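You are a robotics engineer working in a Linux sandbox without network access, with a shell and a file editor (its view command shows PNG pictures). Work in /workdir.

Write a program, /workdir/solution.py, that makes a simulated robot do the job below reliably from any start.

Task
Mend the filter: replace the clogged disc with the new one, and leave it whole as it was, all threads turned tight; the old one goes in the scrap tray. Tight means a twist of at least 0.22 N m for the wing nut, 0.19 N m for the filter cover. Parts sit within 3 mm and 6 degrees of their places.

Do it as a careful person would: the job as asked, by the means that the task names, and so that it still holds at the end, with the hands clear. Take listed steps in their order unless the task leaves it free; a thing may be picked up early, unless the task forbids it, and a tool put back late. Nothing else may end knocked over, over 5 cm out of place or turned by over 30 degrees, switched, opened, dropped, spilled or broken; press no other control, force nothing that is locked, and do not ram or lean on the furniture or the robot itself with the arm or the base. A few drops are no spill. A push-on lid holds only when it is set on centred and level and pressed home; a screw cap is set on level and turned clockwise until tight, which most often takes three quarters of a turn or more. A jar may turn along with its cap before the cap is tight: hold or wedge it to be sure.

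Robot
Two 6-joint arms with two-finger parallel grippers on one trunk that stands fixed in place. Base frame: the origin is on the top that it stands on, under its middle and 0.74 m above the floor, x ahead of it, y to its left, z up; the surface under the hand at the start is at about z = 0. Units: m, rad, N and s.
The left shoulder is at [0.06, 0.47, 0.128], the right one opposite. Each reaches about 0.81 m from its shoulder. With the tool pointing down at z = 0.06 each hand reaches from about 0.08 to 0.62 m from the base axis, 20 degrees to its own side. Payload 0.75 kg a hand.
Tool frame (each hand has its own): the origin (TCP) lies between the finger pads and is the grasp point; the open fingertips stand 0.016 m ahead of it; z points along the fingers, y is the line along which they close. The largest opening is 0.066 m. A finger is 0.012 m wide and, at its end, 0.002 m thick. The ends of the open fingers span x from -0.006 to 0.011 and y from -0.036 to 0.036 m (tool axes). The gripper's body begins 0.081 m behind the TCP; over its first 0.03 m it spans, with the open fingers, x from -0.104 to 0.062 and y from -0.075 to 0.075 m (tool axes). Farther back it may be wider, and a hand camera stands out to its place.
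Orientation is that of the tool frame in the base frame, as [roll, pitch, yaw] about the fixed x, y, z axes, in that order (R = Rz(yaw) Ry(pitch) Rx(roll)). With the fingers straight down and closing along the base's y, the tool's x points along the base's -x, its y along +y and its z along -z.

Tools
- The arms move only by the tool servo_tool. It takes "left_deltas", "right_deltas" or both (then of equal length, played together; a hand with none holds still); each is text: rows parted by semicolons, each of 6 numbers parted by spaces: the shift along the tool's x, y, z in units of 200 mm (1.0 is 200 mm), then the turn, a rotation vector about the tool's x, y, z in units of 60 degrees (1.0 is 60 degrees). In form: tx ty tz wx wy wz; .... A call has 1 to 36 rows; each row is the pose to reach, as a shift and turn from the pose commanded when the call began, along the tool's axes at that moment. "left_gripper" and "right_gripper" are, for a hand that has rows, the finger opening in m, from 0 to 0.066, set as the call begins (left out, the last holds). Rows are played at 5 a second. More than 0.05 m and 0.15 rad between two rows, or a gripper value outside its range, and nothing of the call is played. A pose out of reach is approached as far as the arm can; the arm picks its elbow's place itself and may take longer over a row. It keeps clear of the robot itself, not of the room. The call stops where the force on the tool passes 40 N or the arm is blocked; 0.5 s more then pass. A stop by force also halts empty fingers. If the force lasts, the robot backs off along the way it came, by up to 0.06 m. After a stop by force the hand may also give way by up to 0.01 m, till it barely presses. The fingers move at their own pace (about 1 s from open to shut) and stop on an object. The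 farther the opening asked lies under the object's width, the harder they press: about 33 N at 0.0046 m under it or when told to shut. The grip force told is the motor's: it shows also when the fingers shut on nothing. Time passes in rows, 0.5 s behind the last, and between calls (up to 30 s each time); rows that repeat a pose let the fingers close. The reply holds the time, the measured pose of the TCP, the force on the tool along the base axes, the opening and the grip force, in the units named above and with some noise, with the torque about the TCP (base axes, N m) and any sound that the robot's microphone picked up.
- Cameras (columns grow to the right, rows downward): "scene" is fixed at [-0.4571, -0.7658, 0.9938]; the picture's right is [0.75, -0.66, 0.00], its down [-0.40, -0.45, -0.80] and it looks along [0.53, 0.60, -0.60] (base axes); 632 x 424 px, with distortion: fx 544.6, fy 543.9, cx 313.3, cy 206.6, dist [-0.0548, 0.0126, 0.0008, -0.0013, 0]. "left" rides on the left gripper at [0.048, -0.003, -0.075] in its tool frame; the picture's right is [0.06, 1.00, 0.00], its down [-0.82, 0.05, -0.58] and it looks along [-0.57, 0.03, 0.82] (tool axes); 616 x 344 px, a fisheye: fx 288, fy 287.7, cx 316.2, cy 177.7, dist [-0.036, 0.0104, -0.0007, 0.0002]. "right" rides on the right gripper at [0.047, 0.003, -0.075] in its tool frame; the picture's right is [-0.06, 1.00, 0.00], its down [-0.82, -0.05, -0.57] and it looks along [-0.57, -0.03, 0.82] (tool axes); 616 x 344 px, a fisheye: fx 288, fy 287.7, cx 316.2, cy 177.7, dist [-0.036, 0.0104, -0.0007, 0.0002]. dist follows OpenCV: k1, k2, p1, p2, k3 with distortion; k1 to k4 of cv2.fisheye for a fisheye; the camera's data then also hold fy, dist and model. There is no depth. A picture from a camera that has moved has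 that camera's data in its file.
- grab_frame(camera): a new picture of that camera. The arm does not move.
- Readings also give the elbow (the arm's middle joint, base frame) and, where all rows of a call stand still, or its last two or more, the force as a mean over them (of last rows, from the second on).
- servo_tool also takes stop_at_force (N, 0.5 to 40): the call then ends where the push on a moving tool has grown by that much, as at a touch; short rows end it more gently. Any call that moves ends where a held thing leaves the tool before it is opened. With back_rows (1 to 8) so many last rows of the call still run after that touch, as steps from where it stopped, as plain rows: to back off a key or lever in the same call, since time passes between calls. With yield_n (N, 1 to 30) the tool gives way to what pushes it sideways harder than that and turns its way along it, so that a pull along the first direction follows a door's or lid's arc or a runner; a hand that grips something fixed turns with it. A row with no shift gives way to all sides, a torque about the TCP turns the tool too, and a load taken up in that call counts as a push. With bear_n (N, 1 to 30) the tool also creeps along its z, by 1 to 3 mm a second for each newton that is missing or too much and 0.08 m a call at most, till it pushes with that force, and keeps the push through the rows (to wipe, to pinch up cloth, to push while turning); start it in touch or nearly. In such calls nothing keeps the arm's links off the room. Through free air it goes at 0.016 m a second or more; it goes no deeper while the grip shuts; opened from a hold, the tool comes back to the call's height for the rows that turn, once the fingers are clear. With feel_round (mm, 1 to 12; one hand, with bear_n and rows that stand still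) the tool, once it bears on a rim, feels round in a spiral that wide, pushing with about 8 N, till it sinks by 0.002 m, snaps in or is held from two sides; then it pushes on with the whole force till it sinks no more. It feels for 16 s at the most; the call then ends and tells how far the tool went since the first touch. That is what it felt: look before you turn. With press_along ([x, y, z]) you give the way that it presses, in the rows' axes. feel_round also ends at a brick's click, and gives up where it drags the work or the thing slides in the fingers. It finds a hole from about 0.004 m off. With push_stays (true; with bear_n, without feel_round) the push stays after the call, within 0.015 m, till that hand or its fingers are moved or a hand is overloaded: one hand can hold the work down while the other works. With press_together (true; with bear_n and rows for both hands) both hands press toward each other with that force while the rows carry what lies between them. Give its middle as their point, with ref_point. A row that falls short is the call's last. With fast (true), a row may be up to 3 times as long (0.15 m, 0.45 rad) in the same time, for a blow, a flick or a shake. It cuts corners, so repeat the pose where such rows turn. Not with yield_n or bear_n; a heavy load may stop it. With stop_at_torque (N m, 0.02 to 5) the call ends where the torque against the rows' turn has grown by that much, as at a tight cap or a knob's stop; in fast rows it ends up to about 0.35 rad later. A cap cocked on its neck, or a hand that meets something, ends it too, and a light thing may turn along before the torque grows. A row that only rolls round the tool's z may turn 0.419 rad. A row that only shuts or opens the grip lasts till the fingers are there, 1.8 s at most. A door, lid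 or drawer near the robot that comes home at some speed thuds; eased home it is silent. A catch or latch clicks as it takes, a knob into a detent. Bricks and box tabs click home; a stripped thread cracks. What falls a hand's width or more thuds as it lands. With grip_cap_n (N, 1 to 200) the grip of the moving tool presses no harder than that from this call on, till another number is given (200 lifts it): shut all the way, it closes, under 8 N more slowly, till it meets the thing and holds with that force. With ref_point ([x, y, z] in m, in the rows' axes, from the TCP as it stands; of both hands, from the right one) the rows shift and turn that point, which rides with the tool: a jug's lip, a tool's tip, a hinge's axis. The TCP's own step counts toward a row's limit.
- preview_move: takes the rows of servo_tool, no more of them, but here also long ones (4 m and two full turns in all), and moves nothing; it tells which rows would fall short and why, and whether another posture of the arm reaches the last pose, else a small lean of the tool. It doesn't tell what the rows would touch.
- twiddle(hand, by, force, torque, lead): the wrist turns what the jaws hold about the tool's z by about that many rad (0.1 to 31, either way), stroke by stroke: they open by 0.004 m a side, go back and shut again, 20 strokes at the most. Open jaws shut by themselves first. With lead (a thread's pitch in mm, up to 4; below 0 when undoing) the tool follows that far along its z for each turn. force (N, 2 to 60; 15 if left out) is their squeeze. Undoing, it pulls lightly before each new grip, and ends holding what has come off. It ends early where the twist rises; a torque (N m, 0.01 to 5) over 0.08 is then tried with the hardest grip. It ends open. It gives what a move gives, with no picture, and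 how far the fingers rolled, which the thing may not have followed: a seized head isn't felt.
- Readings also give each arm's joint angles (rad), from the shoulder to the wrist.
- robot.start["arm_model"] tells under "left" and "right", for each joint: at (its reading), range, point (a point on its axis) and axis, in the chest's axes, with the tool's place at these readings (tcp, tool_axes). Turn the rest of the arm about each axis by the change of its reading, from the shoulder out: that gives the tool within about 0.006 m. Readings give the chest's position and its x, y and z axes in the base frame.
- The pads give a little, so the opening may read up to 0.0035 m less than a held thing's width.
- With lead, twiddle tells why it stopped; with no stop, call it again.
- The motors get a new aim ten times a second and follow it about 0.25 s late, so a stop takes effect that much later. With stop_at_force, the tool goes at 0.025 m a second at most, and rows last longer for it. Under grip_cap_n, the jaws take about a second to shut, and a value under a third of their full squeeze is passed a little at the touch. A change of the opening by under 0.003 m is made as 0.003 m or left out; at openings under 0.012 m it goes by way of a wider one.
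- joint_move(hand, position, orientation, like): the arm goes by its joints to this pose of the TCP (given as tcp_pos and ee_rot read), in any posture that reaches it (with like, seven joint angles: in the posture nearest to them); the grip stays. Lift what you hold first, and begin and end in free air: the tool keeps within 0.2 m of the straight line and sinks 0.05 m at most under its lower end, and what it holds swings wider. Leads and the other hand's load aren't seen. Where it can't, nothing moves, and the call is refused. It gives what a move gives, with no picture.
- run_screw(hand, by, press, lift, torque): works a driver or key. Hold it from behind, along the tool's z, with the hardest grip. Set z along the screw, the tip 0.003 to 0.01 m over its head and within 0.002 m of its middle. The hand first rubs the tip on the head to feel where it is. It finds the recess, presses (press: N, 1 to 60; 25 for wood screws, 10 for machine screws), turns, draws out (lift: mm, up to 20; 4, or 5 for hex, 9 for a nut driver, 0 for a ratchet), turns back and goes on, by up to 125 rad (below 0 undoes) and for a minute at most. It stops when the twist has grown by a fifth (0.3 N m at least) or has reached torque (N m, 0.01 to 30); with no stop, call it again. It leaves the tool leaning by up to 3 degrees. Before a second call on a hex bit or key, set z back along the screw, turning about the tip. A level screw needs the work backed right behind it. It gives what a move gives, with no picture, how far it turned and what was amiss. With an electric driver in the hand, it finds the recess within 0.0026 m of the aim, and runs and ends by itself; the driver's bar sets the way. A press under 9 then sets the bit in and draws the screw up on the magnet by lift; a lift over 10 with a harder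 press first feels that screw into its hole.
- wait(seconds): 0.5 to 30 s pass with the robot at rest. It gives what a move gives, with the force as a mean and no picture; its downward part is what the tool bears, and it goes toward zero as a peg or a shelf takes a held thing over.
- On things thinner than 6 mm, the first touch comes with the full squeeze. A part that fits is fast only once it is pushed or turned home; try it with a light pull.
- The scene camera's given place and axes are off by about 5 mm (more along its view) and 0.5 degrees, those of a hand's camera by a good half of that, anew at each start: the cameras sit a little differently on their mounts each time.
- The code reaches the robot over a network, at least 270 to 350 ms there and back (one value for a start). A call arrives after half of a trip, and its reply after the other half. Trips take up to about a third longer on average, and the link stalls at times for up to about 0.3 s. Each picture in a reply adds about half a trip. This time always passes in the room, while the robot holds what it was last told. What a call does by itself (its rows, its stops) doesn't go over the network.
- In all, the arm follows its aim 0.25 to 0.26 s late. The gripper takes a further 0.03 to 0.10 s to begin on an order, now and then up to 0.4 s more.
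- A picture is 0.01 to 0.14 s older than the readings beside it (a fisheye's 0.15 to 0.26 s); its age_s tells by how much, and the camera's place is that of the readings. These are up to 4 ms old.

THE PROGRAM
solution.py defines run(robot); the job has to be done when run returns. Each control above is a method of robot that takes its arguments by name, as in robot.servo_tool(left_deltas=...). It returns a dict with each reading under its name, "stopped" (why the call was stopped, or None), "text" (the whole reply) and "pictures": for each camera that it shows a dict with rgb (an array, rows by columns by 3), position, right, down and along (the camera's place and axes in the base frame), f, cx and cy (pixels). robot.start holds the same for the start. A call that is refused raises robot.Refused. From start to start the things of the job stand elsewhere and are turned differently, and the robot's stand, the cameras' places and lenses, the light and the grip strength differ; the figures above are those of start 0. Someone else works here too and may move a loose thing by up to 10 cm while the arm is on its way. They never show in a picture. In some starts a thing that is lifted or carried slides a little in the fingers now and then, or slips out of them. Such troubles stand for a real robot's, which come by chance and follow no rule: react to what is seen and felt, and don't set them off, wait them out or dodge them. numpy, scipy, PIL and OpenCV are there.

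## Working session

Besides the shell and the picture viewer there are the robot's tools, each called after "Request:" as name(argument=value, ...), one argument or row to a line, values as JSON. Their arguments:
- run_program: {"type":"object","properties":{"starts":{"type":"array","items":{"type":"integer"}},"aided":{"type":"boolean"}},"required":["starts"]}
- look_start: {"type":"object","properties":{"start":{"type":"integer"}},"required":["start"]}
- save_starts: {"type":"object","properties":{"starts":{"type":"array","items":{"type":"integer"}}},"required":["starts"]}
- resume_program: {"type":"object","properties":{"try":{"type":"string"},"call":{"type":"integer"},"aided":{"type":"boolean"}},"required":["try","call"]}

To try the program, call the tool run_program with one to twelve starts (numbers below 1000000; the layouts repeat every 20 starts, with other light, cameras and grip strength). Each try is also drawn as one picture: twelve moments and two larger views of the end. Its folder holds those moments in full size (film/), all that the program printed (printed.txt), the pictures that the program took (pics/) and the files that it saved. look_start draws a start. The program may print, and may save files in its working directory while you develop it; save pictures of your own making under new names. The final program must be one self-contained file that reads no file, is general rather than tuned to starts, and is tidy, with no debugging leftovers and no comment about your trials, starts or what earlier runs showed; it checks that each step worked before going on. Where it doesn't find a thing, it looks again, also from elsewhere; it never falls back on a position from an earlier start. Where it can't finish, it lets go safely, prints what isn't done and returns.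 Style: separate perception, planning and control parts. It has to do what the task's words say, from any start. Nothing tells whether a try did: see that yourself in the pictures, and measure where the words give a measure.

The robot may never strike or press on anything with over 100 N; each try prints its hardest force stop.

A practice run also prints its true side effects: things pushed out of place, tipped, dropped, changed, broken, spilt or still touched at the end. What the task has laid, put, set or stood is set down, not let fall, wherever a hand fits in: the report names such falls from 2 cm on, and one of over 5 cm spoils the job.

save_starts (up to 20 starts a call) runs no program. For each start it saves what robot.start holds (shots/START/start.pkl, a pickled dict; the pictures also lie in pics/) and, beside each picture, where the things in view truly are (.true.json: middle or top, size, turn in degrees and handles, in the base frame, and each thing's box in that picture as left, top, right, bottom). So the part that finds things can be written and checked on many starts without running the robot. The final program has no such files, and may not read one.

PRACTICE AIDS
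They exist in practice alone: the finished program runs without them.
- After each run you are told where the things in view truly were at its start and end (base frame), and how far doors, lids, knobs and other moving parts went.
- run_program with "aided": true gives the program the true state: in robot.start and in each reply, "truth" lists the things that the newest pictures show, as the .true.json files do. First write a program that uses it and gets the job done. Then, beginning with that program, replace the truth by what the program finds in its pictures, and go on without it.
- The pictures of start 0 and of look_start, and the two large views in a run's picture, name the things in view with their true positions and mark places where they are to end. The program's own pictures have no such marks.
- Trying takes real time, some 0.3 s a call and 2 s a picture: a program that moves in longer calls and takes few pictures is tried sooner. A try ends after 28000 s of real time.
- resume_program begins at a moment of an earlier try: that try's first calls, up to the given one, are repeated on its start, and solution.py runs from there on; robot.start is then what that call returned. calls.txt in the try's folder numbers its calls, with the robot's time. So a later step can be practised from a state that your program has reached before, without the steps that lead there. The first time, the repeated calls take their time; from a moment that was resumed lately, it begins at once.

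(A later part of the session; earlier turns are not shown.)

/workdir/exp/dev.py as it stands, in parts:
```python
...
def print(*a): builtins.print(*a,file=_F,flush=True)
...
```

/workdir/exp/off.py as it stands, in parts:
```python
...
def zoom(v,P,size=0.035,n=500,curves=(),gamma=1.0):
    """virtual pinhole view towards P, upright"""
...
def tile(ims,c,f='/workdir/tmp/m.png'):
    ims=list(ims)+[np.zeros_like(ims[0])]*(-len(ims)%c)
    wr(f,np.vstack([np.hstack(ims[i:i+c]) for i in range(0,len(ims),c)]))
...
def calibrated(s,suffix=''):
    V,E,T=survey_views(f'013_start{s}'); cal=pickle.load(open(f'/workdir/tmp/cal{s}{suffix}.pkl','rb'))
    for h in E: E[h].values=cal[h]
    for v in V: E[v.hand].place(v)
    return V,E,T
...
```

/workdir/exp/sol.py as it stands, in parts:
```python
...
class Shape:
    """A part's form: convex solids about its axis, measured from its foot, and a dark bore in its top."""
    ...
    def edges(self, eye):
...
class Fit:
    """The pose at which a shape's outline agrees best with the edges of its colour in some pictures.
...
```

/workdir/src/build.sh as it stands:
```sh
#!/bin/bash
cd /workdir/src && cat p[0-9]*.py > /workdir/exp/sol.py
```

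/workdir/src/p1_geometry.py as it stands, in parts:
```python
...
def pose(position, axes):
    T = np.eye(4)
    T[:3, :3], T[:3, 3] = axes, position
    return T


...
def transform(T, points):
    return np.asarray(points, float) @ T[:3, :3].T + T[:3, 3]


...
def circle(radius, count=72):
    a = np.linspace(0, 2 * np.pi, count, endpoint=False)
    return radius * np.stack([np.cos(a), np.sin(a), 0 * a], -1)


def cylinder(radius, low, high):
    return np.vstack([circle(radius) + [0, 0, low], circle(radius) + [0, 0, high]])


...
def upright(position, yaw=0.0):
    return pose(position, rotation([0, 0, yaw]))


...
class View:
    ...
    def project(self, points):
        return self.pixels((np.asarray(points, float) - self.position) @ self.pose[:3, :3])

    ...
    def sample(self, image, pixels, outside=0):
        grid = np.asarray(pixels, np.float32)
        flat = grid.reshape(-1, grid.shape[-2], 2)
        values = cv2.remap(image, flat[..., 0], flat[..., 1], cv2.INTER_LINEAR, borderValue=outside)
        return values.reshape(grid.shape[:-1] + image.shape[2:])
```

```bash
cd /workdir; cat src/p2_calibration.py src/p2z_things.py
```

```text
# ----------------------------------------------------------------------------
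# Perception: calibration of the arms against the grain of the bench
# ----------------------------------------------------------------------------

def bench_grid(step):
    x, y = np.meshgrid(np.arange(*BENCH_X, step), np.arange(*BENCH_Y, step), indexing="ij")
    return np.stack([x, y, 0 * x], -1)


def bench_texture(view, grid, raised):
    """The bench's grain as seen from straight above, and where that is valid.

    `raised` tells which points belong to wooden things that stand on the bench."""
    pixels = view.project(grid)
    gray = view.sample(np.log(view.rgb[..., :2].mean(2, dtype=np.float32) + 8), pixels)
    wood = cv2.erode(view.colours.bench, np.ones((7, 7), np.uint8), borderValue=0)
    rays, height = grid - view.position, view.position[2]
    valid = (view.sample(wood, pixels) > 0) & ((rays ** 2).sum(-1) < 0.003 * height * view.focal[0])
    valid &= ~raised(grid) & ~raised(grid - rays * BOARD_TOP / height)
    valid = valid.astype(np.float32)

    def blur(sigma):
        return cv2.GaussianBlur(gray * valid, (0, 0), sigma) / (cv2.GaussianBlur(valid, (0, 0), sigma) + 1e-6)

    return np.tanh((blur(1) - blur(5)) * valid / 0.03), valid


def match_textures(first, second, reach, half=20):
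    """Patches of one top view found in another: cell, shift in cells, weight matrix."""
    shared = cv2.boxFilter(first[1] * second[1], -1, (2 * half + 1, 2 * half + 1))
    margin, stride = half + reach, 40 if reach > 8 else 28
    cells = np.argwhere(shared[margin:-margin:stride, margin:-margin:stride] > 0.8) * stride + margin
    for i, j in cells:
        score = cv2.matchTemplate(second[0][i - margin:i + margin + 1, j - margin:j + margin + 1],
                                  first[0][i - half:i + half + 1, j - half:j + half + 1], cv2.TM_CCOEFF_NORMED)
        a, b = np.unravel_index(score.argmax(), score.shape)
        if score[a, b] < 0.5 or not (0 < a < 2 * reach and 0 < b < 2 * reach):
            continue
        s = score[a - 1:a + 2, b - 1:b + 2].astype(float)
        twist = (s[0, 2] + s[2, 0] - s[0, 0] - s[2, 2]) / 4
        curve = np.array([[2 * s[1, 1] - s[0, 1] - s[2, 1], twist], [twist, 2 * s[1, 1] - s[1, 0] - s[1, 2]]])
        sharpness, directions = np.linalg.eigh(curve)
        if sharpness[0] > 1e-4:
            fine = np.linalg.solve(curve, [(s[2, 1] - s[0, 1]) / 2, (s[1, 2] - s[1, 0]) / 2])
            if np.abs(fine).max() < 1:
                yield (i, j), fine + [a - reach, b - reach], (directions * np.sqrt(sharpness / (1.05 - s[1, 1]))).T


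def fingertip_pixels(views):
    """The foremost corners of the two open fingers: they stay dark while the room goes by."""
    gray = np.percentile([v.rgb.max(2) for v in views], 70, axis=0).astype(np.float32)
    corners = []
    nominal = transform(np.linalg.inv(views[0].read_pose) @ views[0].tool_read, FINGERTIPS)
    for side, expected in zip((-1, 1), views[0].pixels(nominal)):
        left, top = np.maximum(np.round(expected).astype(int) - 45, 0)
        patch = cv2.resize(gray[top:top + 90, left:left + 90], None, fx=4, fy=4, interpolation=cv2.INTER_LINEAR)
        labels, count = ndimage.label(patch < np.percentile(patch, [8, 70]).mean())
        if count == 0:
            return None
        finger = labels == 1 + np.argmax(np.bincount(labels.ravel())[1:])
        rows, cols = np.nonzero(finger & ~ndimage.binary_erosion(finger, border_value=1))
        outline = (np.c_[cols, rows] + 0.5) / 4 - 0.5 + [left, top]
        tip = outline[np.argmin(outline[:, 1] + 0.4 * side * outline[:, 0])]
        offset = outline - tip
        distance = np.linalg.norm(offset, axis=1)
        outward = side * offset[:, 0] > offset[:, 1]
        edges = [outline[(distance > 6) & (distance < 30) & outward], outline[(distance > 3) & (distance < 17) & ~outward]]
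        if min(map(len, edges)) < 20:
            return None
        normals = np.array([np.linalg.svd(e - e.mean(0), full_matrices=False)[2][1] for e in edges])
        corners.append(np.linalg.solve(normals, [n @ e.mean(0) for n, e in zip(normals, edges)]))
        if np.linalg.norm(corners[-1] - tip) > 6:
            return None
    return np.array(corners)


class ArmErrors:
    """What an arm's readings miss: a zero offset for each joint, and the seat of its camera."""

    SPREAD = np.r_[0.02, 0.008, 0.008, 0.06, 0.04, 0.06, [0.004] * 3, [0.006] * 3]

    def __init__(self, kinematics):
        self.kinematics = kinematics
        self.values = np.zeros(12)

    @property
    def joints(self):
        return self.values[:6]

    def seat(self):
        return pose(self.values[6:9], rotation(self.values[9:]))

    def place(self, view):
        """Gives a view its true pose; returns how that pose depends on the twelve values."""
        tool = self.kinematics.forward(view.joints + self.joints)
        correction = tool @ np.linalg.inv(self.kinematics.forward(view.joints))
        view.pose = correction @ view.read_pose @ self.seat()
        view.tool = correction @ view.tool_read
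        slope = np.zeros((6, 12))
        slope[:, :6] = self.kinematics.jacobian(view.joints + self.joints, view.position)[1]
        slope[:3, 6:9] = slope[3:, 9:] = view.pose[:3, :3]
        return slope


def bench_points(views, slopes, index, rays):
    """Where camera rays meet the bench, and how that moves with the arms' errors."""
    poses = np.array([v.pose for v in views])[index]
    rays = np.einsum("nij,nj->ni", poses[:, :3, :3], rays)
    reach = rays * -poses[:, 2:3, 3] / rays[:, 2:]
    flatten = np.zeros((len(index), 2, 3))
    flatten[:, :, :2], flatten[:, :, 2] = np.eye(2), -rays[:, :2] / rays[:, 2:]
    swing = np.cross(np.eye(3), reach[:, None]).transpose(0, 2, 1)
    return (poses[:, :3, 3] + reach)[:, :2], np.concatenate([flatten, flatten @ swing], 2) @ slopes[index]


def calibrate(errors, views, raised, reaches):
    """Fits the errors of the arms so that all views agree on the bench and on the fingertips.

    Returns the median disagreement in m, or None if the views have too little in common."""
    step, hands = 0.001, list(errors)
    grid = bench_grid(step)
    prior = np.tile(ArmErrors.SPREAD ** -2.0, len(hands))
    own = {hand: [v for v in views if v.hand == hand] for hand in hands}
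    tips = {hand: fingertip_pixels(own[hand]) for hand in hands if len(own[hand]) > 2}

    def place_all():
        slopes = np.zeros((len(views), 6, len(prior)))
        for n, view in enumerate(views):
            first = 12 * hands.index(view.hand)
            slopes[n, :, first:first + 12] = errors[view.hand].place(view)
        return slopes

    def tip_terms(hand):
        view = own[hand][0]
        local = np.mean([transform(np.linalg.inv(v.pose) @ v.tool, FINGERTIPS) for v in own[hand]], 0)
        moves = np.concatenate([np.tile(np.eye(3), (2, 1, 1)), np.cross(np.eye(3), local[:, None])], 1)
        slope = np.zeros((4, len(prior)))
        first = 12 * hands.index(hand) + 6
        change = view.pixels(local[:, None] - 1e-5 * moves) - view.pixels(local)[:, None]
        slope[:, first:first + 6] = change.transpose(0, 2, 1).reshape(4, 6) / 1e-5
        return (view.pixels(local) - tips[hand]).ravel(), slope

    for reach in reaches:
        place_all()
        textures = [bench_texture(view, grid, raised) for view in views]
        matches = []
        for i, one in enumerate(views):
            for j, other in enumerate(views[:i]):
                for cell, shift, weight in match_textures(textures[i], textures[j], reach):
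                    matches.append((i, j, (grid[cell] - one.position) @ one.pose[:3, :3],
                                    (grid[cell] + at(shift * step, 0) - other.position) @ other.pose[:3, :3], weight))
        if len(matches) < 150:
            return None
        first, second, first_rays, second_rays, weights = map(np.array, zip(*matches))
        for round_ in range(12):
            slopes = place_all()
            a, slope_a = bench_points(views, slopes, first, first_rays)
            b, slope_b = bench_points(views, slopes, second, second_rays)
            scale = max(0.4, 0.3 * reach * 0.7 ** round_) * step
            miss = np.einsum("nij,nj->ni", weights, a - b) / scale
            trust = 0.2 / np.sqrt(1 + (miss ** 2).sum(1))
            rows = [(weights @ (slope_a - slope_b) * (trust / scale)[:, None, None]).reshape(-1, len(prior))]
            misses = [(miss * trust[:, None]).ravel()]
            for hand in tips:
                if tips[hand] is not None:
                    tip_miss, tip_slope = tip_terms(hand)
                    rows.append(tip_slope * TIP_TRUST)
                    misses.append(tip_miss * TIP_TRUST)
            A, values = np.vstack(rows), np.concatenate([errors[hand].values for hand in hands])
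            values -= np.linalg.solve(A.T @ A + np.diag(prior), A.T @ np.concatenate(misses) + prior * values)
            for n, hand in enumerate(hands):
                errors[hand].values = values[12 * n:12 * n + 12]
    place_all()
    return float(np.median(np.linalg.norm(a - b, axis=1)))


# ----------------------------------------------------------------------------
# The things of the job
# ----------------------------------------------------------------------------

class Shape:
    """A part's form: convex solids about its axis, measured from its foot, and a dark bore in its top."""

    def __init__(self, solids, bore=None):
        self.solids, self.bore = solids, bore
        points = np.vstack(solids)
        self.height, self.radius = points[:, 2].max(), np.hypot(points[:, 0], points[:, 1]).max()

    def edges(self, eye):
        points, directions = silhouette(self.solids, eye)
        if self.bore and eye[2] > self.bore[1] + 0.02:
            rim = circle(self.bore[0], 24)
            return (np.vstack([points, rim + [0, 0, self.bore[1]]]),
                    np.vstack([directions, np.cross([0, 0, 1], rim) / self.bore[0]]))
        return points, directions


DISC = Shape([cylinder(0.023, 0, 0.014)])
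RING = Shape([cylinder(0.023, 0, 0.012)])
NUT = Shape([cylinder(0.014, 0, 0.003), cylinder(0.008, 0, 0.018), box(0.042, 0.006, 0.004, 0.02)], bore=(0.0044, 0.018))
COVER = Shape([cylinder(0.03, 0.126, 0.132), cylinder(0.0185, 0.13, 0.148)])
```

```bash
cd /workdir; cat src/p3_shapes.py src/p6_arm.py
```

```text
# ----------------------------------------------------------------------------
# Perception: finding shapes in pictures
# ----------------------------------------------------------------------------

class TopView:
    """One level above the bench as seen from straight above, pieced together from pictures."""

    STEP = 0.002

    def __init__(self, views, level):
        self.views = views
        self.grid = bench_grid(self.STEP) + [0, 0, level]
        self.pixels = [view.project(self.grid).astype(np.float32) for view in views]
        self.weights = []
        for view, pixels in zip(views, self.pixels):
            steep = (view.position[2] - level) / np.linalg.norm(self.grid - view.position, axis=-1)
            self.weights.append((view.sample(view.clear, pixels) * (steep > 0.3) * steep ** 4).astype(np.float32))
        self.total = sum(self.weights)
        self.seen = (self.total > 1e-3).astype(np.float32)

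    def share(self, colour):
        """For every cell, how much it looks like the named colour."""
        votes = sum(weight * view.sample(getattr(view.colours, colour).astype(np.float32), pixels)
                    for view, pixels, weight in zip(self.views, self.pixels, self.weights))
        return votes / (self.total + 1e-6)

    def match(self, inside, around, shape, reach, angles=(0.0,)):
        """For every cell, how well a shape fits there, and at which angle.

        `shape(x, y)` gives two masks: where `inside` should hold, and where `around` should."""
        span = np.arange(-round(reach / self.STEP), round(reach / self.STEP) + 1) * self.STEP
        x, y = np.meshgrid(span, span, indexing="ij")
        scores = []
        for angle in angles:
            c, s = heading(angle)
            score = 1.0
            for image, mask in zip((inside, around), shape(c * x + s * y, c * y - s * x)):
                kernel = (mask / mask.sum()).astype(np.float32)
                hits, seen = (cv2.filter2D(a.astype(np.float32), -1, kernel, borderType=cv2.BORDER_CONSTANT)
                              for a in (image * self.seen, self.seen))
                score = score * np.maximum(hits, 0) / np.maximum(seen, 0.7)
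            scores.append(score)
        return np.max(scores, 0), np.asarray(angles)[np.argmax(scores, 0)]

    def peaks(self, score, least, spacing=0.03):
        """The cells at which a score has its peaks, the best first."""
        top = score >= ndimage.maximum_filter(score, int(2 * spacing / self.STEP) + 1)
        found = []
        for cell in sorted(map(tuple, np.argwhere(top & (score > least))), key=lambda cell: -score[cell]):
            if all(np.linalg.norm(self.grid[cell] - self.grid[other]) > spacing for other in found):
                found.append(cell)
        return found


def silhouette(solids, eye, spacing=0.0015):
    """Points on the outline of a group of convex solids, seen from `eye`, and the outline's direction there."""
    ahead = np.mean([solid.mean(0) for solid in solids], 0) - eye
    axes = np.linalg.svd(ahead[None])[2]
    axes *= np.sign(axes[0] @ ahead)
    axes[2] = np.cross(axes[0], axes[1])

    def flat(points):
        local = (points - eye) @ axes.T
        return local[:, 1:] / local[:, :1]

    hulls = [spatial.ConvexHull(flat(solid)) for solid in solids]
    points, directions = [], []
    for solid, hull in zip(solids, hulls):
        corners = solid[np.r_[hull.vertices, hull.vertices[0]]]
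        steps = np.diff(corners, axis=0)
        lengths = np.linalg.norm(steps, axis=1)
        ends = np.cumsum(lengths)
        marks = np.arange(spacing / 2, ends[-1], spacing)
        edge = np.searchsorted(ends, marks)
        along = steps[edge] / lengths[edge, None]
        found = corners[edge + 1] - along * (ends[edge] - marks)[:, None]
        free = np.ones(len(found), bool)
        for other in hulls:
            if other is not hull:
                free &= (flat(found) @ other.equations[:, :2].T + other.equations[:, 2]).max(1) > 1e-3
        points.append(found[free])
        directions.append(along[free])
    return np.vstack(points), np.vstack(directions)


def edge_offsets(view, image, pixels, normals, reach):
    """How far along each normal the image steps down, and by how much (0 where it can't be seen)."""
    marks = np.arange(-reach - 3, reach + 3.1, 0.5)
    lines = pixels[:, None] + marks[:, None] * normals[:, None]
    kernel = np.array([[1, 1, 1, 1, 0.7, 0, -0.7, -1, -1, -1, -1]], np.float32) / 4.7
    steps = cv2.filter2D(view.sample(image, lines), -1, kernel)
    clear = cv2.erode(view.sample(view.clear, lines), np.ones((1, 7), np.uint8)) > 0.99
    steps, clear, marks = (steps * clear)[:, 5:-5], clear[:, 5:-5], marks[5:-5]
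    best = 1 + np.argmax((steps * (1 - 0.3 * np.abs(marks) / reach))[:, 1:-1], 1)
    before, peak, after = (steps[np.arange(len(best)), best + k] for k in (-1, 0, 1))
    fine = np.clip((after - before) / np.maximum(2 * (2 * peak - before - after), 1e-6), -1, 1)
    return marks[best] + 0.5 * fine, peak, clear[:, len(marks) // 2]


class Fit:
    """The pose at which a shape's outline agrees best with the edges of its colour in some pictures.

    `freedom` tells how far the guess may be off: three shifts and three turns, along the base's axes
    or along `axes`. `quality` is the share of the visible outline that found its edge."""

    def __init__(self, views, shape, colour, guess, freedom, axes=np.eye(3), reach=0.006):
        moves = np.kron(np.eye(2), axes) * np.asarray(freedom, float)
        middle = np.mean([solid.mean(0) for solid in shape.solids], 0)
        values = np.zeros(6)

        def pose_of(values):
            change = moves @ values
            turned = rotation(change[3:]) @ guess[:3, :3]
            return pose(transform(guess, middle) + change[:3] - turned @ middle, turned)

        for narrow in (1, 1, 0.6, 0.6, 0.35, 0.35, 0.2, 0.2, 0.2):
            self.pose = pose_of(values)
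            rows, misses, weights, hits, visible, total = [], [], [], 0, 0, 0
            for view in views:
                points, directions = shape.edges(transform(np.linalg.inv(self.pose), view.position))
                pixels = view.project(transform(self.pose, points))
                along = view.project(transform(self.pose, points + 1e-4 * directions)) - pixels
                normals = along[:, ::-1] * [1, -1] / (np.linalg.norm(along, axis=1, keepdims=True) + 1e-9)
                scale = view.focal[0] / np.linalg.norm(transform(self.pose, middle) - view.position)
                window = max(2, round(reach * narrow * scale))
                offset, step, clear = edge_offsets(view, getattr(view.colours, colour), pixels, normals, window)
                moved = [view.project(transform(pose_of(values + 1e-3 * unit), points)) for unit in np.eye(6)]
                rows.append(np.stack([((m - pixels) * normals).sum(1) / 1e-3 for m in moved], 1))
                misses.append(offset)
                weights.append(ramp(step, 0.15, 0.5) / (1 + (offset / (0.4 * window)) ** 2))
                hits += (clear & (step > 0.25) & (np.abs(offset) < 1 + 0.0004 * scale)).sum()
                visible, total = visible + clear.sum(), total + len(points)
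            A, miss, weight = np.vstack(rows), np.concatenate(misses), 0.3 * np.concatenate(weights)
            values += np.linalg.solve(A.T * weight @ A + np.eye(6), A.T @ (weight * miss) - values)
        self.pose = pose_of(values)
        self.quality = hits / max(visible, 0.5 * total / len(views))


# ----------------------------------------------------------------------------
# Control: one arm
# ----------------------------------------------------------------------------

class Link:
    """The robot, and its latest readings."""

    def __init__(self, robot):
        self.robot = robot
        self.reading = robot.start

    def call(self, name, **arguments):
        try:
            reply = getattr(self.robot, name)(**arguments)
        except self.robot.Refused as refusal:
            raise Trouble(f"{name} was refused: {refusal}") from None
        if "left_tcp_pos" in reply:
            self.reading = reply
        return reply


class Drag:
    """How far the soft joints trail their aims, by sag and by friction; refined with every free move."""

    SAG = np.array([0, 0.0033, 0.0028, 0, 0.003, 0])
    FRICTION = np.array([0.003, 0.004, 0.002, 0.003, 0.003, 0.004])
    LOAD_FRICTION = np.array([0, 0.0018, 0.0015, 0, 0.002, 0])

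    def __init__(self, kinematics):
        self.kinematics = kinematics
        self.extra = np.zeros((6, 2))
        self.spread = np.tile(np.eye(2) * 0.004 ** 2, (6, 1, 1))

    def lead(self, q, way):
        """How far each joint's aim has to lie ahead of it to move it the given way (-1, 0, 1)."""
        T, points, axes = self.kinematics.chain(q)
        weights = [((points[1] + points[2]) / 2, 7.8), ((points[2] + points[4]) / 2, 6.9),
                   (T[:3, 3] - 0.12 * T[:3, 2], 8.8)]
        load = np.zeros(6)
        for joint, first in ((1, 0), (2, 1), (4, 2)):
            load[joint] = sum(np.cross(p - points[joint], [0, 0, -w]) @ axes[joint] for p, w in weights[first:])
        friction = np.maximum(self.FRICTION + self.LOAD_FRICTION * np.abs(load) + self.extra[:, 1], 0)
        return self.extra[:, 0] - self.SAG * load + way * friction

    def doubt(self, sag, friction=0.0):
        self.spread += np.diag([sag, friction]) ** 2

    def learn(self, way, miss):
        for joint in np.nonzero(way)[0]:
            slope = np.array([1, way[joint]])
            gain = self.spread[joint] @ slope / (slope @ self.spread[joint] @ slope + 0.001 ** 2)
            self.extra[joint] += gain * np.clip(miss[joint], -0.03, 0.03)
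            self.spread[joint] -= np.outer(gain, slope @ self.spread[joint])


class Arm:
    """Moves a hand to true poses: it allows for the joints' offsets, sag and friction."""

    STILL = 0.0012
    GRAIN = np.array([0.01, 0.01, 0.01, 0.03, 0.03, 0.1])

    def __init__(self, link, hand):
        start = link.robot.start
        self.link, self.hand = link, hand
        self.kinematics = Kinematics(start["arm_model"][hand],
                                     pose(start["chest position"], np.array(start["chest axes"]).T))
        self.errors = ArmErrors(self.kinematics)
        self.drag = Drag(self.kinematics)
        self.aim, self.anchored = self.joints, False

    # -- readings

    def read(self, name):
        return self.link.reading[f"{self.hand}_{name}"]

    @property
    def tool_read(self):
        return pose(self.read("tcp_pos"), Rotation.from_euler("xyz", self.read("ee_rot")).as_matrix())

    @property
    def joints(self):
        """The joint readings, sharpened by the finer reading of the tool's position."""
        q = np.array(self.read("joint angles"))[Kinematics.JOINTS]
        T, J = self.kinematics.jacobian(q)
        trust = np.array([5, 5, 5, 0.4, 0.4, 0.4])
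        A = J * trust[:, None]
        return q + np.linalg.solve(A.T @ A + np.eye(6), A.T @ (pose_gap(self.tool_read, T) * trust))

    @property
    def tool(self):
        return self.kinematics.forward(self.joints + self.errors.joints)

    @property
    def width(self):
        return self.read("grip_width")

    @property
    def twist(self):
        """The torque about the vertical that the wrist's motor reports."""
        return self.read("moment")[2]

    def look(self):
        """A picture of the hand's camera, taken at rest and placed at its true pose."""
        for _ in range(3):
            before = self.tool_read[:3, 3]
            self.link.call("wait", seconds=0.5)
            if np.linalg.norm(self.tool_read[:3, 3] - before) < 0.002:
                break
        view = View(self.link.call("grab_frame", camera=self.hand)["pictures"][self.hand])
        view.hand, view.joints, view.tool_read, view.width = self.hand, self.joints, self.tool_read, self.width
        self.errors.place(view)
        return view

    # -- poses

    def bearing(self, point):
        return np.arctan2(*(np.asarray(point)[:2] - self.kinematics.shoulder[:2])[::-1])

    def pose_at(self, point, tilt=0.0, roll=0.0, facing=None):
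        """The tool at a point: fingers down, leaning by `tilt` toward `facing` (away from the shoulder)."""
        facing = self.bearing(point) if facing is None else facing
        axes = rotation([0, 0, facing]) @ rotation([0, -tilt, 0]) @ np.diag([-1.0, 1, -1]) @ rotation([0, 0, roll])
        return pose(point, axes)

    def solve(self, target, seed=None):
        """Joint readings at which the tool truly has this pose, or None."""
        seed = self.joints if seed is None else seed
        q = self.kinematics.inverse(target, seed + self.errors.joints)
        return None if q is None else q - self.errors.joints

    # -- motion

    def anchor(self):
        """Sets the commanded pose, from which all rows count, to a known value. For free air only."""
        aim = self.joints + self.drag.lead(self.joints, 0)
        T = self.kinematics.forward(aim)
        self.link.call("joint_move", hand=self.hand, position=T[:3, 3].tolist(), like=self.read("joint angles"),
                       orientation=Rotation.from_matrix(T[:3, :3]).as_euler("xyz").tolist())
        self.aim, self.anchored = aim, True

    def play(self, aims, **options):
        """Plays joint aims as rows of one call."""
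        base = np.linalg.inv(self.kinematics.forward(self.aim))
        steps = [base @ self.kinematics.forward(aim) for aim in aims]
        rows = [np.r_[T[:3, 3] / 0.2, rotation_vector(T[:3, :3]) / (np.pi / 3)] for T in steps]
        options[f"{self.hand}_deltas"] = "; ".join(" ".join(f"{v:.5f}" for v in row) for row in rows)
        reply = self.link.call("servo_tool", **options)
        self.aim = aims[-1]
        if reply["stopped"]:
            self.aim, self.anchored = self.joints, False
            self.drag.doubt(0.005)
        return reply

    def drive(self, path, learn=True, **options):
        """Leads the joints along a path of joint readings."""
        start = q = self.joints
        aim, way, aims = self.aim, np.zeros(6), []
        for goal in path:
            moving = np.abs(goal - q) > self.STILL
            way = np.where(moving, np.sign(goal - q), way)
            q = np.where(moving, goal, q)
            aim = np.where(way != 0, q + self.drag.lead(q, way), aim)
            aims.append(aim)
        for first in range(0, len(aims), 36):
            reply = self.play(aims[first:first + 36], **options)
            if reply["stopped"]:
                return reply
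        travel = min(np.abs(q - start)[:5].max(), 0.5)
        self.drag.doubt(0.0005 + 0.006 * travel, 0.0003 + 0.003 * travel)
        if learn:
            self.drag.learn(way, q - self.joints)
        return reply

    def line(self, target, step=0.025, turn=0.1):
        """Joint path along which the tool goes straight to the target."""
        start = self.tool
        gap = pose_gap(target, start)
        count = int(max(1, np.ceil(np.linalg.norm(gap[:3]) / step), np.ceil(np.linalg.norm(gap[3:]) / turn)))
        path, q = [], self.joints
        for part in np.arange(1, count + 1) / count:
            q = self.solve(pose(start[:3, 3] + gap[:3] * part, rotation(gap[3:] * part) @ start[:3, :3]), q)
            if q is None:
                raise Trouble("out of reach")
            path.append(q)
        return path

    def move(self, target, step=0.025, turn=0.1, **options):
        path = self.line(target, step, turn)
        return self.drive(path + path[-1:], **options)

    def settle(self, target, tolerance=0.0007, tries=5):
        """Closes in on a pose; the light wrist joints take up what the heavy ones leave over."""
        for _ in range(tries):
            q = self.joints
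            T, J = self.kinematics.jacobian(q + self.errors.joints)
            gap = pose_gap(target, T)
            allowed = np.array([tolerance, tolerance, 2 * tolerance, 0.012, 0.012, 0.03])
            if np.all(np.abs(gap) < allowed):
                return True
            A = J / allowed[:, None]
            change = np.linalg.solve(A.T @ A + np.diag(self.GRAIN ** -2.0), A.T @ (gap / allowed))
            self.drive([q + change] * 2)
        return False

    def spin(self, roll, rise=0.0, turn=0.135, **options):
        """Turns the last joint to the given reading while the tool rises by so much."""
        start, tool = self.joints, self.tool
        tool[2, 3] += rise
        end = np.r_[self.solve(tool)[:5], roll]
        count = int(np.ceil(abs(roll - start[5]) / turn)) + 1
        return self.drive([start + (end - start) * part for part in np.r_[np.linspace(0, 1, count + 1)[1:], 1]], **options)

    def grip(self, width, **options):
        options[f"{self.hand}_gripper"] = width
        return self.play([self.aim], **options)
```

```bash
cd /workdir; cat solution.py exp/dev2.py exp/off.py exp/t_cal.py
```

```text
import sys; sys.path.insert(0,'/workdir/exp')
from dev2 import *
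SURVEY=[(0.22,0.33,0.30,0,0,-50),(0.20,0.22,0.30,0,0,0),(0.22,0.13,0.29,0,0,70),(0.22,0.13,0.29,0,0,150),(0.2,0.2,0.30,20,90,90),(0.22,0.02,0.30,22,0,0),
 (0.22,0.13,0.29,0,0,-70),(0.22,0.13,0.29,0,0,-150),(0.22,0.03,0.30,22,0,-165),(0.2,0.2,0.30,20,-90,-165),(0.2,0.3,0.30,0,0,-100)]
def run(robot):
  try:
    link=Link(Rec(robot)); L,R=Arm(link,'left'),Arm(link,'right')
    for A,s in((R,-1),(L,1)):
        T=A.tool; A.anchor(); log('anchor',err(A,T))
        go(A,A.pose_at([0.22,0.33*s,0.30]),False)
    for A,s in((L,1),(R,-1)):
        for x,y,z,t,fa,ro in SURVEY:
            p=[x,y*s,z]; T=A.pose_at(p,rad(t),rad(ro*s),A.bearing(p)+rad(fa*s))
            go(A,T,False,step=0.035,turn=0.12); A.look()
        go(A,A.pose_at([0.22,0.33*s,0.30]),step=0.035,turn=0.12)
    link.call('grab_frame',camera='scene')
  finally: save()
import sys,os,pickle,time,builtins
import sol
from sol import *
np.set_printoptions(precision=1,suppress=True,linewidth=170)
LOG=[]
_F=open('trace.txt','w')
def log(*a): builtins.print(*a,file=_F,flush=True)
class Rec:
    """records every call"""
    def __init__(s,robot,start=None):
        s.r=robot; s.start=dict(robot.start); s.Refused=robot.Refused
        if 'arm_model' not in s.start:
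            st=pickle.load(open(f'/workdir/shots/{start%20}/start.pkl','rb')); s.start['arm_model']=st['arm_model']
    def __getattr__(s,name):
        def f(**kw):
            r=getattr(s.r,name)(**kw)
            h=kw.get('hand') or kw.get('camera') or ('left' if 'left_deltas' in kw else 'right' if 'right_deltas' in kw else None)
            LOG.append((name,h,kw,r))
            if name not in('wait','grab_frame') and h:
                extra=[l for l in r['text'].split('\n') if not l.startswith(('left_','right_','chest','t:')) and 'joints allow' not in l]
                opts={k:v for k,v in kw.items() if not k.endswith('deltas') and k!='hand'}
                log(f"  #{len(LOG)} {name} {h[0]} {opts} t={r['t']} p={np.array(r[h+'_tcp_pos'])*1000} F={r[h+'_ft_force']} Mz={r[h+'_moment'][2]} w={r[h+'_grip_width']} g={r[h+'_grasp_force']} q6={r[h+'_joint angles'][6]}",r['stopped'] or '',*extra)
            return r
        return f
def save(): pickle.dump(LOG,open('log.pkl','wb'))
def setup(robot,s):
    link=Link(Rec(robot,s)); L,R=Arm(link,'left'),Arm(link,'right')
    cal=pickle.load(open(f'/workdir/tmp/cal{s}.pkl','rb')); L.errors.values=cal['left']; R.errors.values=cal['right']
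    return link,L,R
def err(A,T):
    g=-pose_gap(T,A.tool); return np.r_[g[:3]*1000,np.degrees(g[3:])]
def go(A,T,fine=True,**kw):
    A.move(T,**kw); e=err(A,T)
    if fine: A.settle(T)
    log('GO',T[:3,3]*1000,e,err(A,T),'x',A.drag.extra[:,0]*1000,A.drag.extra[:,1]*1000)
def tr(link,*names):
    r=link.reading
    log('TRUTH',[(t['name'],t['centre'],t['yaw'],t['tilt']) for t in r.get('truth',[]) if t['name'] in names and 'centre' in t])
rad=np.radians
import sol,pickle,glob,time
from sol import *
np.set_printoptions(precision=2,suppress=True,linewidth=170)
def read_pose(r,h): return pose(r[h+'_tcp_pos'],Rotation.from_euler('xyz',r[h+'_ee_rot']).as_matrix())
def load(run):
    L=pickle.load(open(sorted(glob.glob(f'/workdir/runs/{run}*/log.pkl'),key=len)[0],'rb')); out=[]; last=None
    for i,(tag,h,kw,r) in enumerate(L):
        if 'left_tcp_pos' in r: last=r
        for n,p in r.get('pictures',{}).items():
            v=View(p); v.hand=n; v.tag=tag; v.i=i+1; v.truth=r.get('truth'); v.read=last
            if n!='scene':
                v.joints=np.array(last[n+'_joint angles'])[Kinematics.JOINTS]; v.tool_read=read_pose(last,n)
            out.append(v)
    return out
def kins(s):
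    st=pickle.load(open(f'/workdir/shots/{s%20}/start.pkl','rb')); ch=pose(st['chest position'],np.eye(3))
    return {h:Kinematics(st['arm_model'][h],ch) for h in('left','right')}
def wr(f,im): cv2.imwrite(f,im[...,::-1] if im.ndim==3 else im)
def draw(v,curves,scale=3,crop=None,gamma=0.7):
    im=(255*(v.rgb/255.)**gamma).astype(np.uint8)
    x0,y0,x1,y1=crop or (0,0,im.shape[1],im.shape[0])
    im=cv2.resize(im[y0:y1,x0:x1],None,fx=scale,fy=scale,interpolation=cv2.INTER_CUBIC)
    for i,c in enumerate(curves):
        c=np.asarray(c); uv=v.project(c) if c.shape[-1]==3 else c
        uv=(uv-[x0,y0]+0.5)*scale-0.5
        col=[(0,255,0),(255,0,255),(0,255,255),(255,255,0)][i%4]
        for p in uv.reshape(-1,2):
            if np.isfinite(p).all() and np.abs(p).max()<1e4: cv2.circle(im,tuple(np.round(p*16).astype(int)),16,col,-1,cv2.LINE_AA,4)
    return im
def placed(run,s):
    V=load(run); K=kins(s); cal=pickle.load(open(f'/workdir/tmp/cal{s}.pkl','rb'))
    for v in V:
        if v.hand in K:
            E=ArmErrors(K[v.hand]); E.values=cal[v.hand]; E.place(v)
    return V
def zoom(v,P,size=0.035,n=500,curves=(),gamma=1.0):
    """virtual pinhole view towards P, upright"""
    P=np.asarray(P,float); d=P-v.position; D=np.linalg.norm(d); d/=D
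    up=np.array([0,0,1.]) if abs(d[2])<0.95 else np.array([1.,0,0])
    r=np.cross(d,up); r/=np.linalg.norm(r); u=np.cross(r,d)
    a=np.linspace(-size,size,n); G=P+a[None,:,None]*r-a[:,None,None]*u
    uv=v.project(G).astype(np.float32); im=cv2.remap(v.rgb,uv[...,0],uv[...,1],cv2.INTER_CUBIC)
    im=np.ascontiguousarray((255*(im/255.)**gamma).astype(np.uint8))
    for i,c in enumerate(curves):
        c=np.asarray(c,float).reshape(-1,3)-v.position; c=c*D/(c@d)[:,None]
        for x,y in zip(c@r,-(c@u)):
            cv2.circle(im,(int((x+size)/2/size*(n-1)*16),int((y+size)/2/size*(n-1)*16)),16,[(0,255,0),(255,0,255),(0,255,255),(255,255,0)][i%4],-1,cv2.LINE_AA,4)
    return im
def tile(ims,c,f='/workdir/tmp/m.png'):
    ims=list(ims)+[np.zeros_like(ims[0])]*(-len(ims)%c)
    wr(f,np.vstack([np.hstack(ims[i:i+c]) for i in range(0,len(ims),c)]))
def survey_views(run):
    s=int(run.split('start')[1]); V=[v for v in load(run) if v.hand!='scene'][:22]; K=kins(s); E={h:ArmErrors(K[h]) for h in K}
    class A(Arm):
        def __init__(a,v,h): a.kinematics=K[h]; a.hand=h; a.link=type('L',(),{'reading':v.read})
    for v in V: v.joints=A(v,v.hand).joints; v.width=v.read[v.hand+'_grip_width']
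    T={}
    for v in V:
        for t in v.truth or []:
            if 'centre' in t: T[t['name']]=t
    return V,E,T
def calibrated(s,suffix=''):
    V,E,T=survey_views(f'013_start{s}'); cal=pickle.load(open(f'/workdir/tmp/cal{s}{suffix}.pkl','rb'))
    for h in E: E[h].values=cal[h]
    for v in V: E[v.hand].place(v)
    return V,E,T
ALL=[0,1,3,4,5,7,8,9,10,11,12,13]
from off import *
import sys
cv2.setNumThreads(1)
for s in map(int,sys.argv[1:]):
    V,E,T=survey_views(f'013_start{s}'); f=T['filter cover']['centre']
    t=time.time(); r0=calibrate(E,V,lambda P:np.zeros(P.shape[:-1],bool),(25,)); t1=time.time()-t
    v0={h:E[h].values.copy() for h in E}
    raised=lambda P:(np.abs(P[...,0]-f[0])<0.055)&(np.abs(P[...,1]-f[1])<0.13)
    r=calibrate(E,V,raised,(8,3)); print(s,r0,r,t1,time.time()-t,*[np.degrees(E[h].values[:6]) for h in E])
    pickle.dump({h:E[h].values for h in E},open(f'../tmp/cal{s}.pkl','wb')); pickle.dump(v0,open(f'../tmp/cal{s}_0.pkl','wb'))
```

View /workdir/start0/pics/000_scene.png

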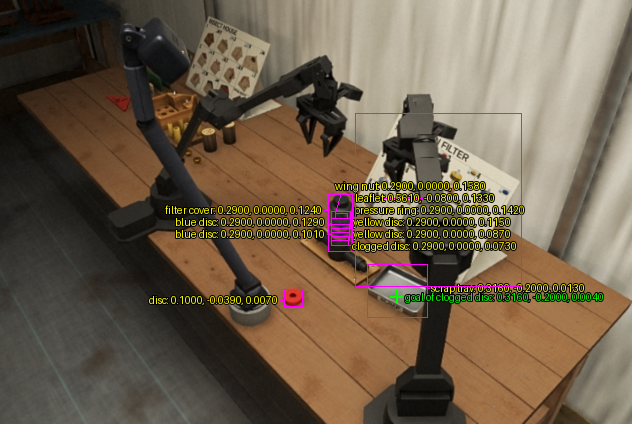

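```bash
cd /workdir/exp; ../src/build.sh; cat > t.py <<'E'
from off import *
V,E,T=calibrated(4)
for k,t in T.items(): print(k,{a:b for a,b in t.items() if a not in('name','box','boxes')})
tile([cv2.resize(v.rgb,None,fx=.6,fy=.6,interpolation=cv2.INTER_AREA) for v in V],4)
E
python t.py
```

```text
disc {'centre': [0.23, -0.07, 0.007], 'size': [0.046, 0.046, 0.014], 'yaw': 99.0, 'tilt': 0, 'foot_top_z': [0.0, 0.014]}
yellow disc {'centre': [0.14, 0.05, 0.115], 'size': [0.046, 0.046, 0.014], 'yaw': -90.0, 'tilt': 0, 'foot_top_z': [0.108, 0.122]}
blue disc {'centre': [0.14, 0.05, 0.129], 'size': [0.046, 0.046, 0.014], 'yaw': -90.0, 'tilt': 0, 'foot_top_z': [0.122, 0.136]}
pressure ring {'centre': [0.14, 0.05, 0.142], 'size': [0.046, 0.046, 0.012], 'yaw': -90.0, 'tilt': 0, 'foot_top_z': [0.136, 0.148]}
wing nut {'centre': [0.14, 0.05, 0.158], 'size': [0.042, 0.028, 0.02], 'yaw': -90.0, 'tilt': 0, 'foot_top_z': [0.148, 0.168]}
filter cover {'centre': [0.14, 0.05, 0.124], 'size': [0.06, 0.06, 0.148], 'yaw': -90.0, 'tilt': 0, 'foot_top_z': [0.05, 0.198]}
clogged disc {'centre': [0.14, 0.05, 0.073], 'size': [0.046, 0.046, 0.014], 'yaw': -90.0, 'tilt': 0, 'foot_top_z': [0.066, 0.08]}
scrap tray {'centre': [0.21, -0.22, 0.013], 'size': [0.14, 0.11, 0.025], 'yaw': -90.0, 'tilt': 0, 'foot_top_z': [0.0, 0.025]}
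leaflet {'centre': [0.422, 0.13, 0.133], 'size': [0.42, 0.193, 0.265], 'yaw': -103.0, 'tilt': 0, 'foot_top_z': [0.0, 0.265]}
```

View /workdir/tmp/m.png

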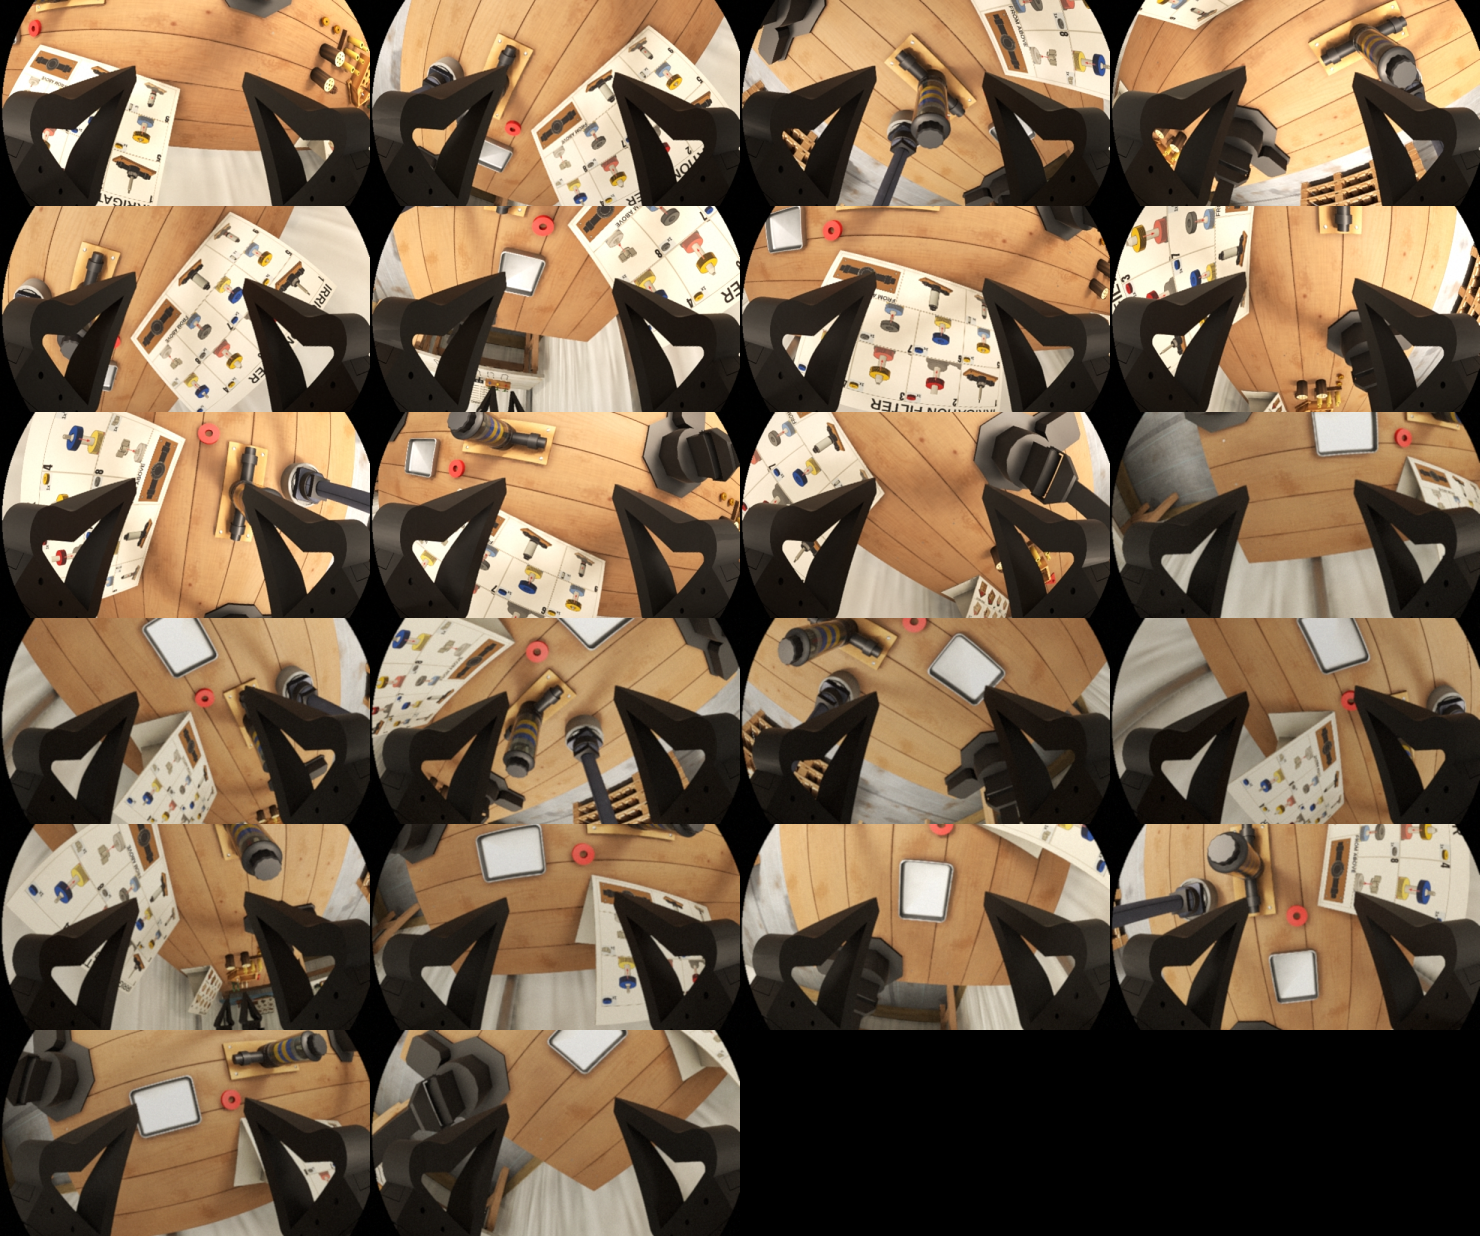

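```bash
cd /workdir/exp; cat > t.py <<'E'
from off import *
ims=[]
COV=Shape([cylinder(0.029,0.125,0.129),np.vstack([cylinder(0.0185,0.129,0.145),circle(0.0165)+[0,0,0.148]])])
for s in (4,9,12):
    V,E,T=calibrated(s); c=T['filter cover']['centre']
    g=upright([c[0],c[1],0.05])
    near=[v for v in V if v.sample(v.clear,v.project([[c[0],c[1],0.19]])[None])[0,0]>0.9]
    near=sorted(near,key=lambda v:np.linalg.norm(v.position-[c[0],c[1],0.19]))
    f=Fit(near,COV,'dark',g,[0.01,0.01,0.01,0,0,0],reach=0.012)
    print(s,len(near),(f.pose[:3,3]-g[:3,3])*1000,f.quality)
    for v in near[:4]:
        P=f.pose[:3,3]
        e=transform(f.pose,COV.edges(transform(np.linalg.inv(f.pose),v.position))[0])
        ims.append(zoom(v,P+[0,0,0.13],0.045,370,[e],0.6))
tile(ims,4)
E
python t.py
```

```text
4 8 [-3.2   2.03 -0.88] 0.5605573419078242
9 11 [ 1.64  3.24 -0.37] 0.6435331230283912
12 10 [-1.92  1.21 -0.06] 0.5849870578084556
```

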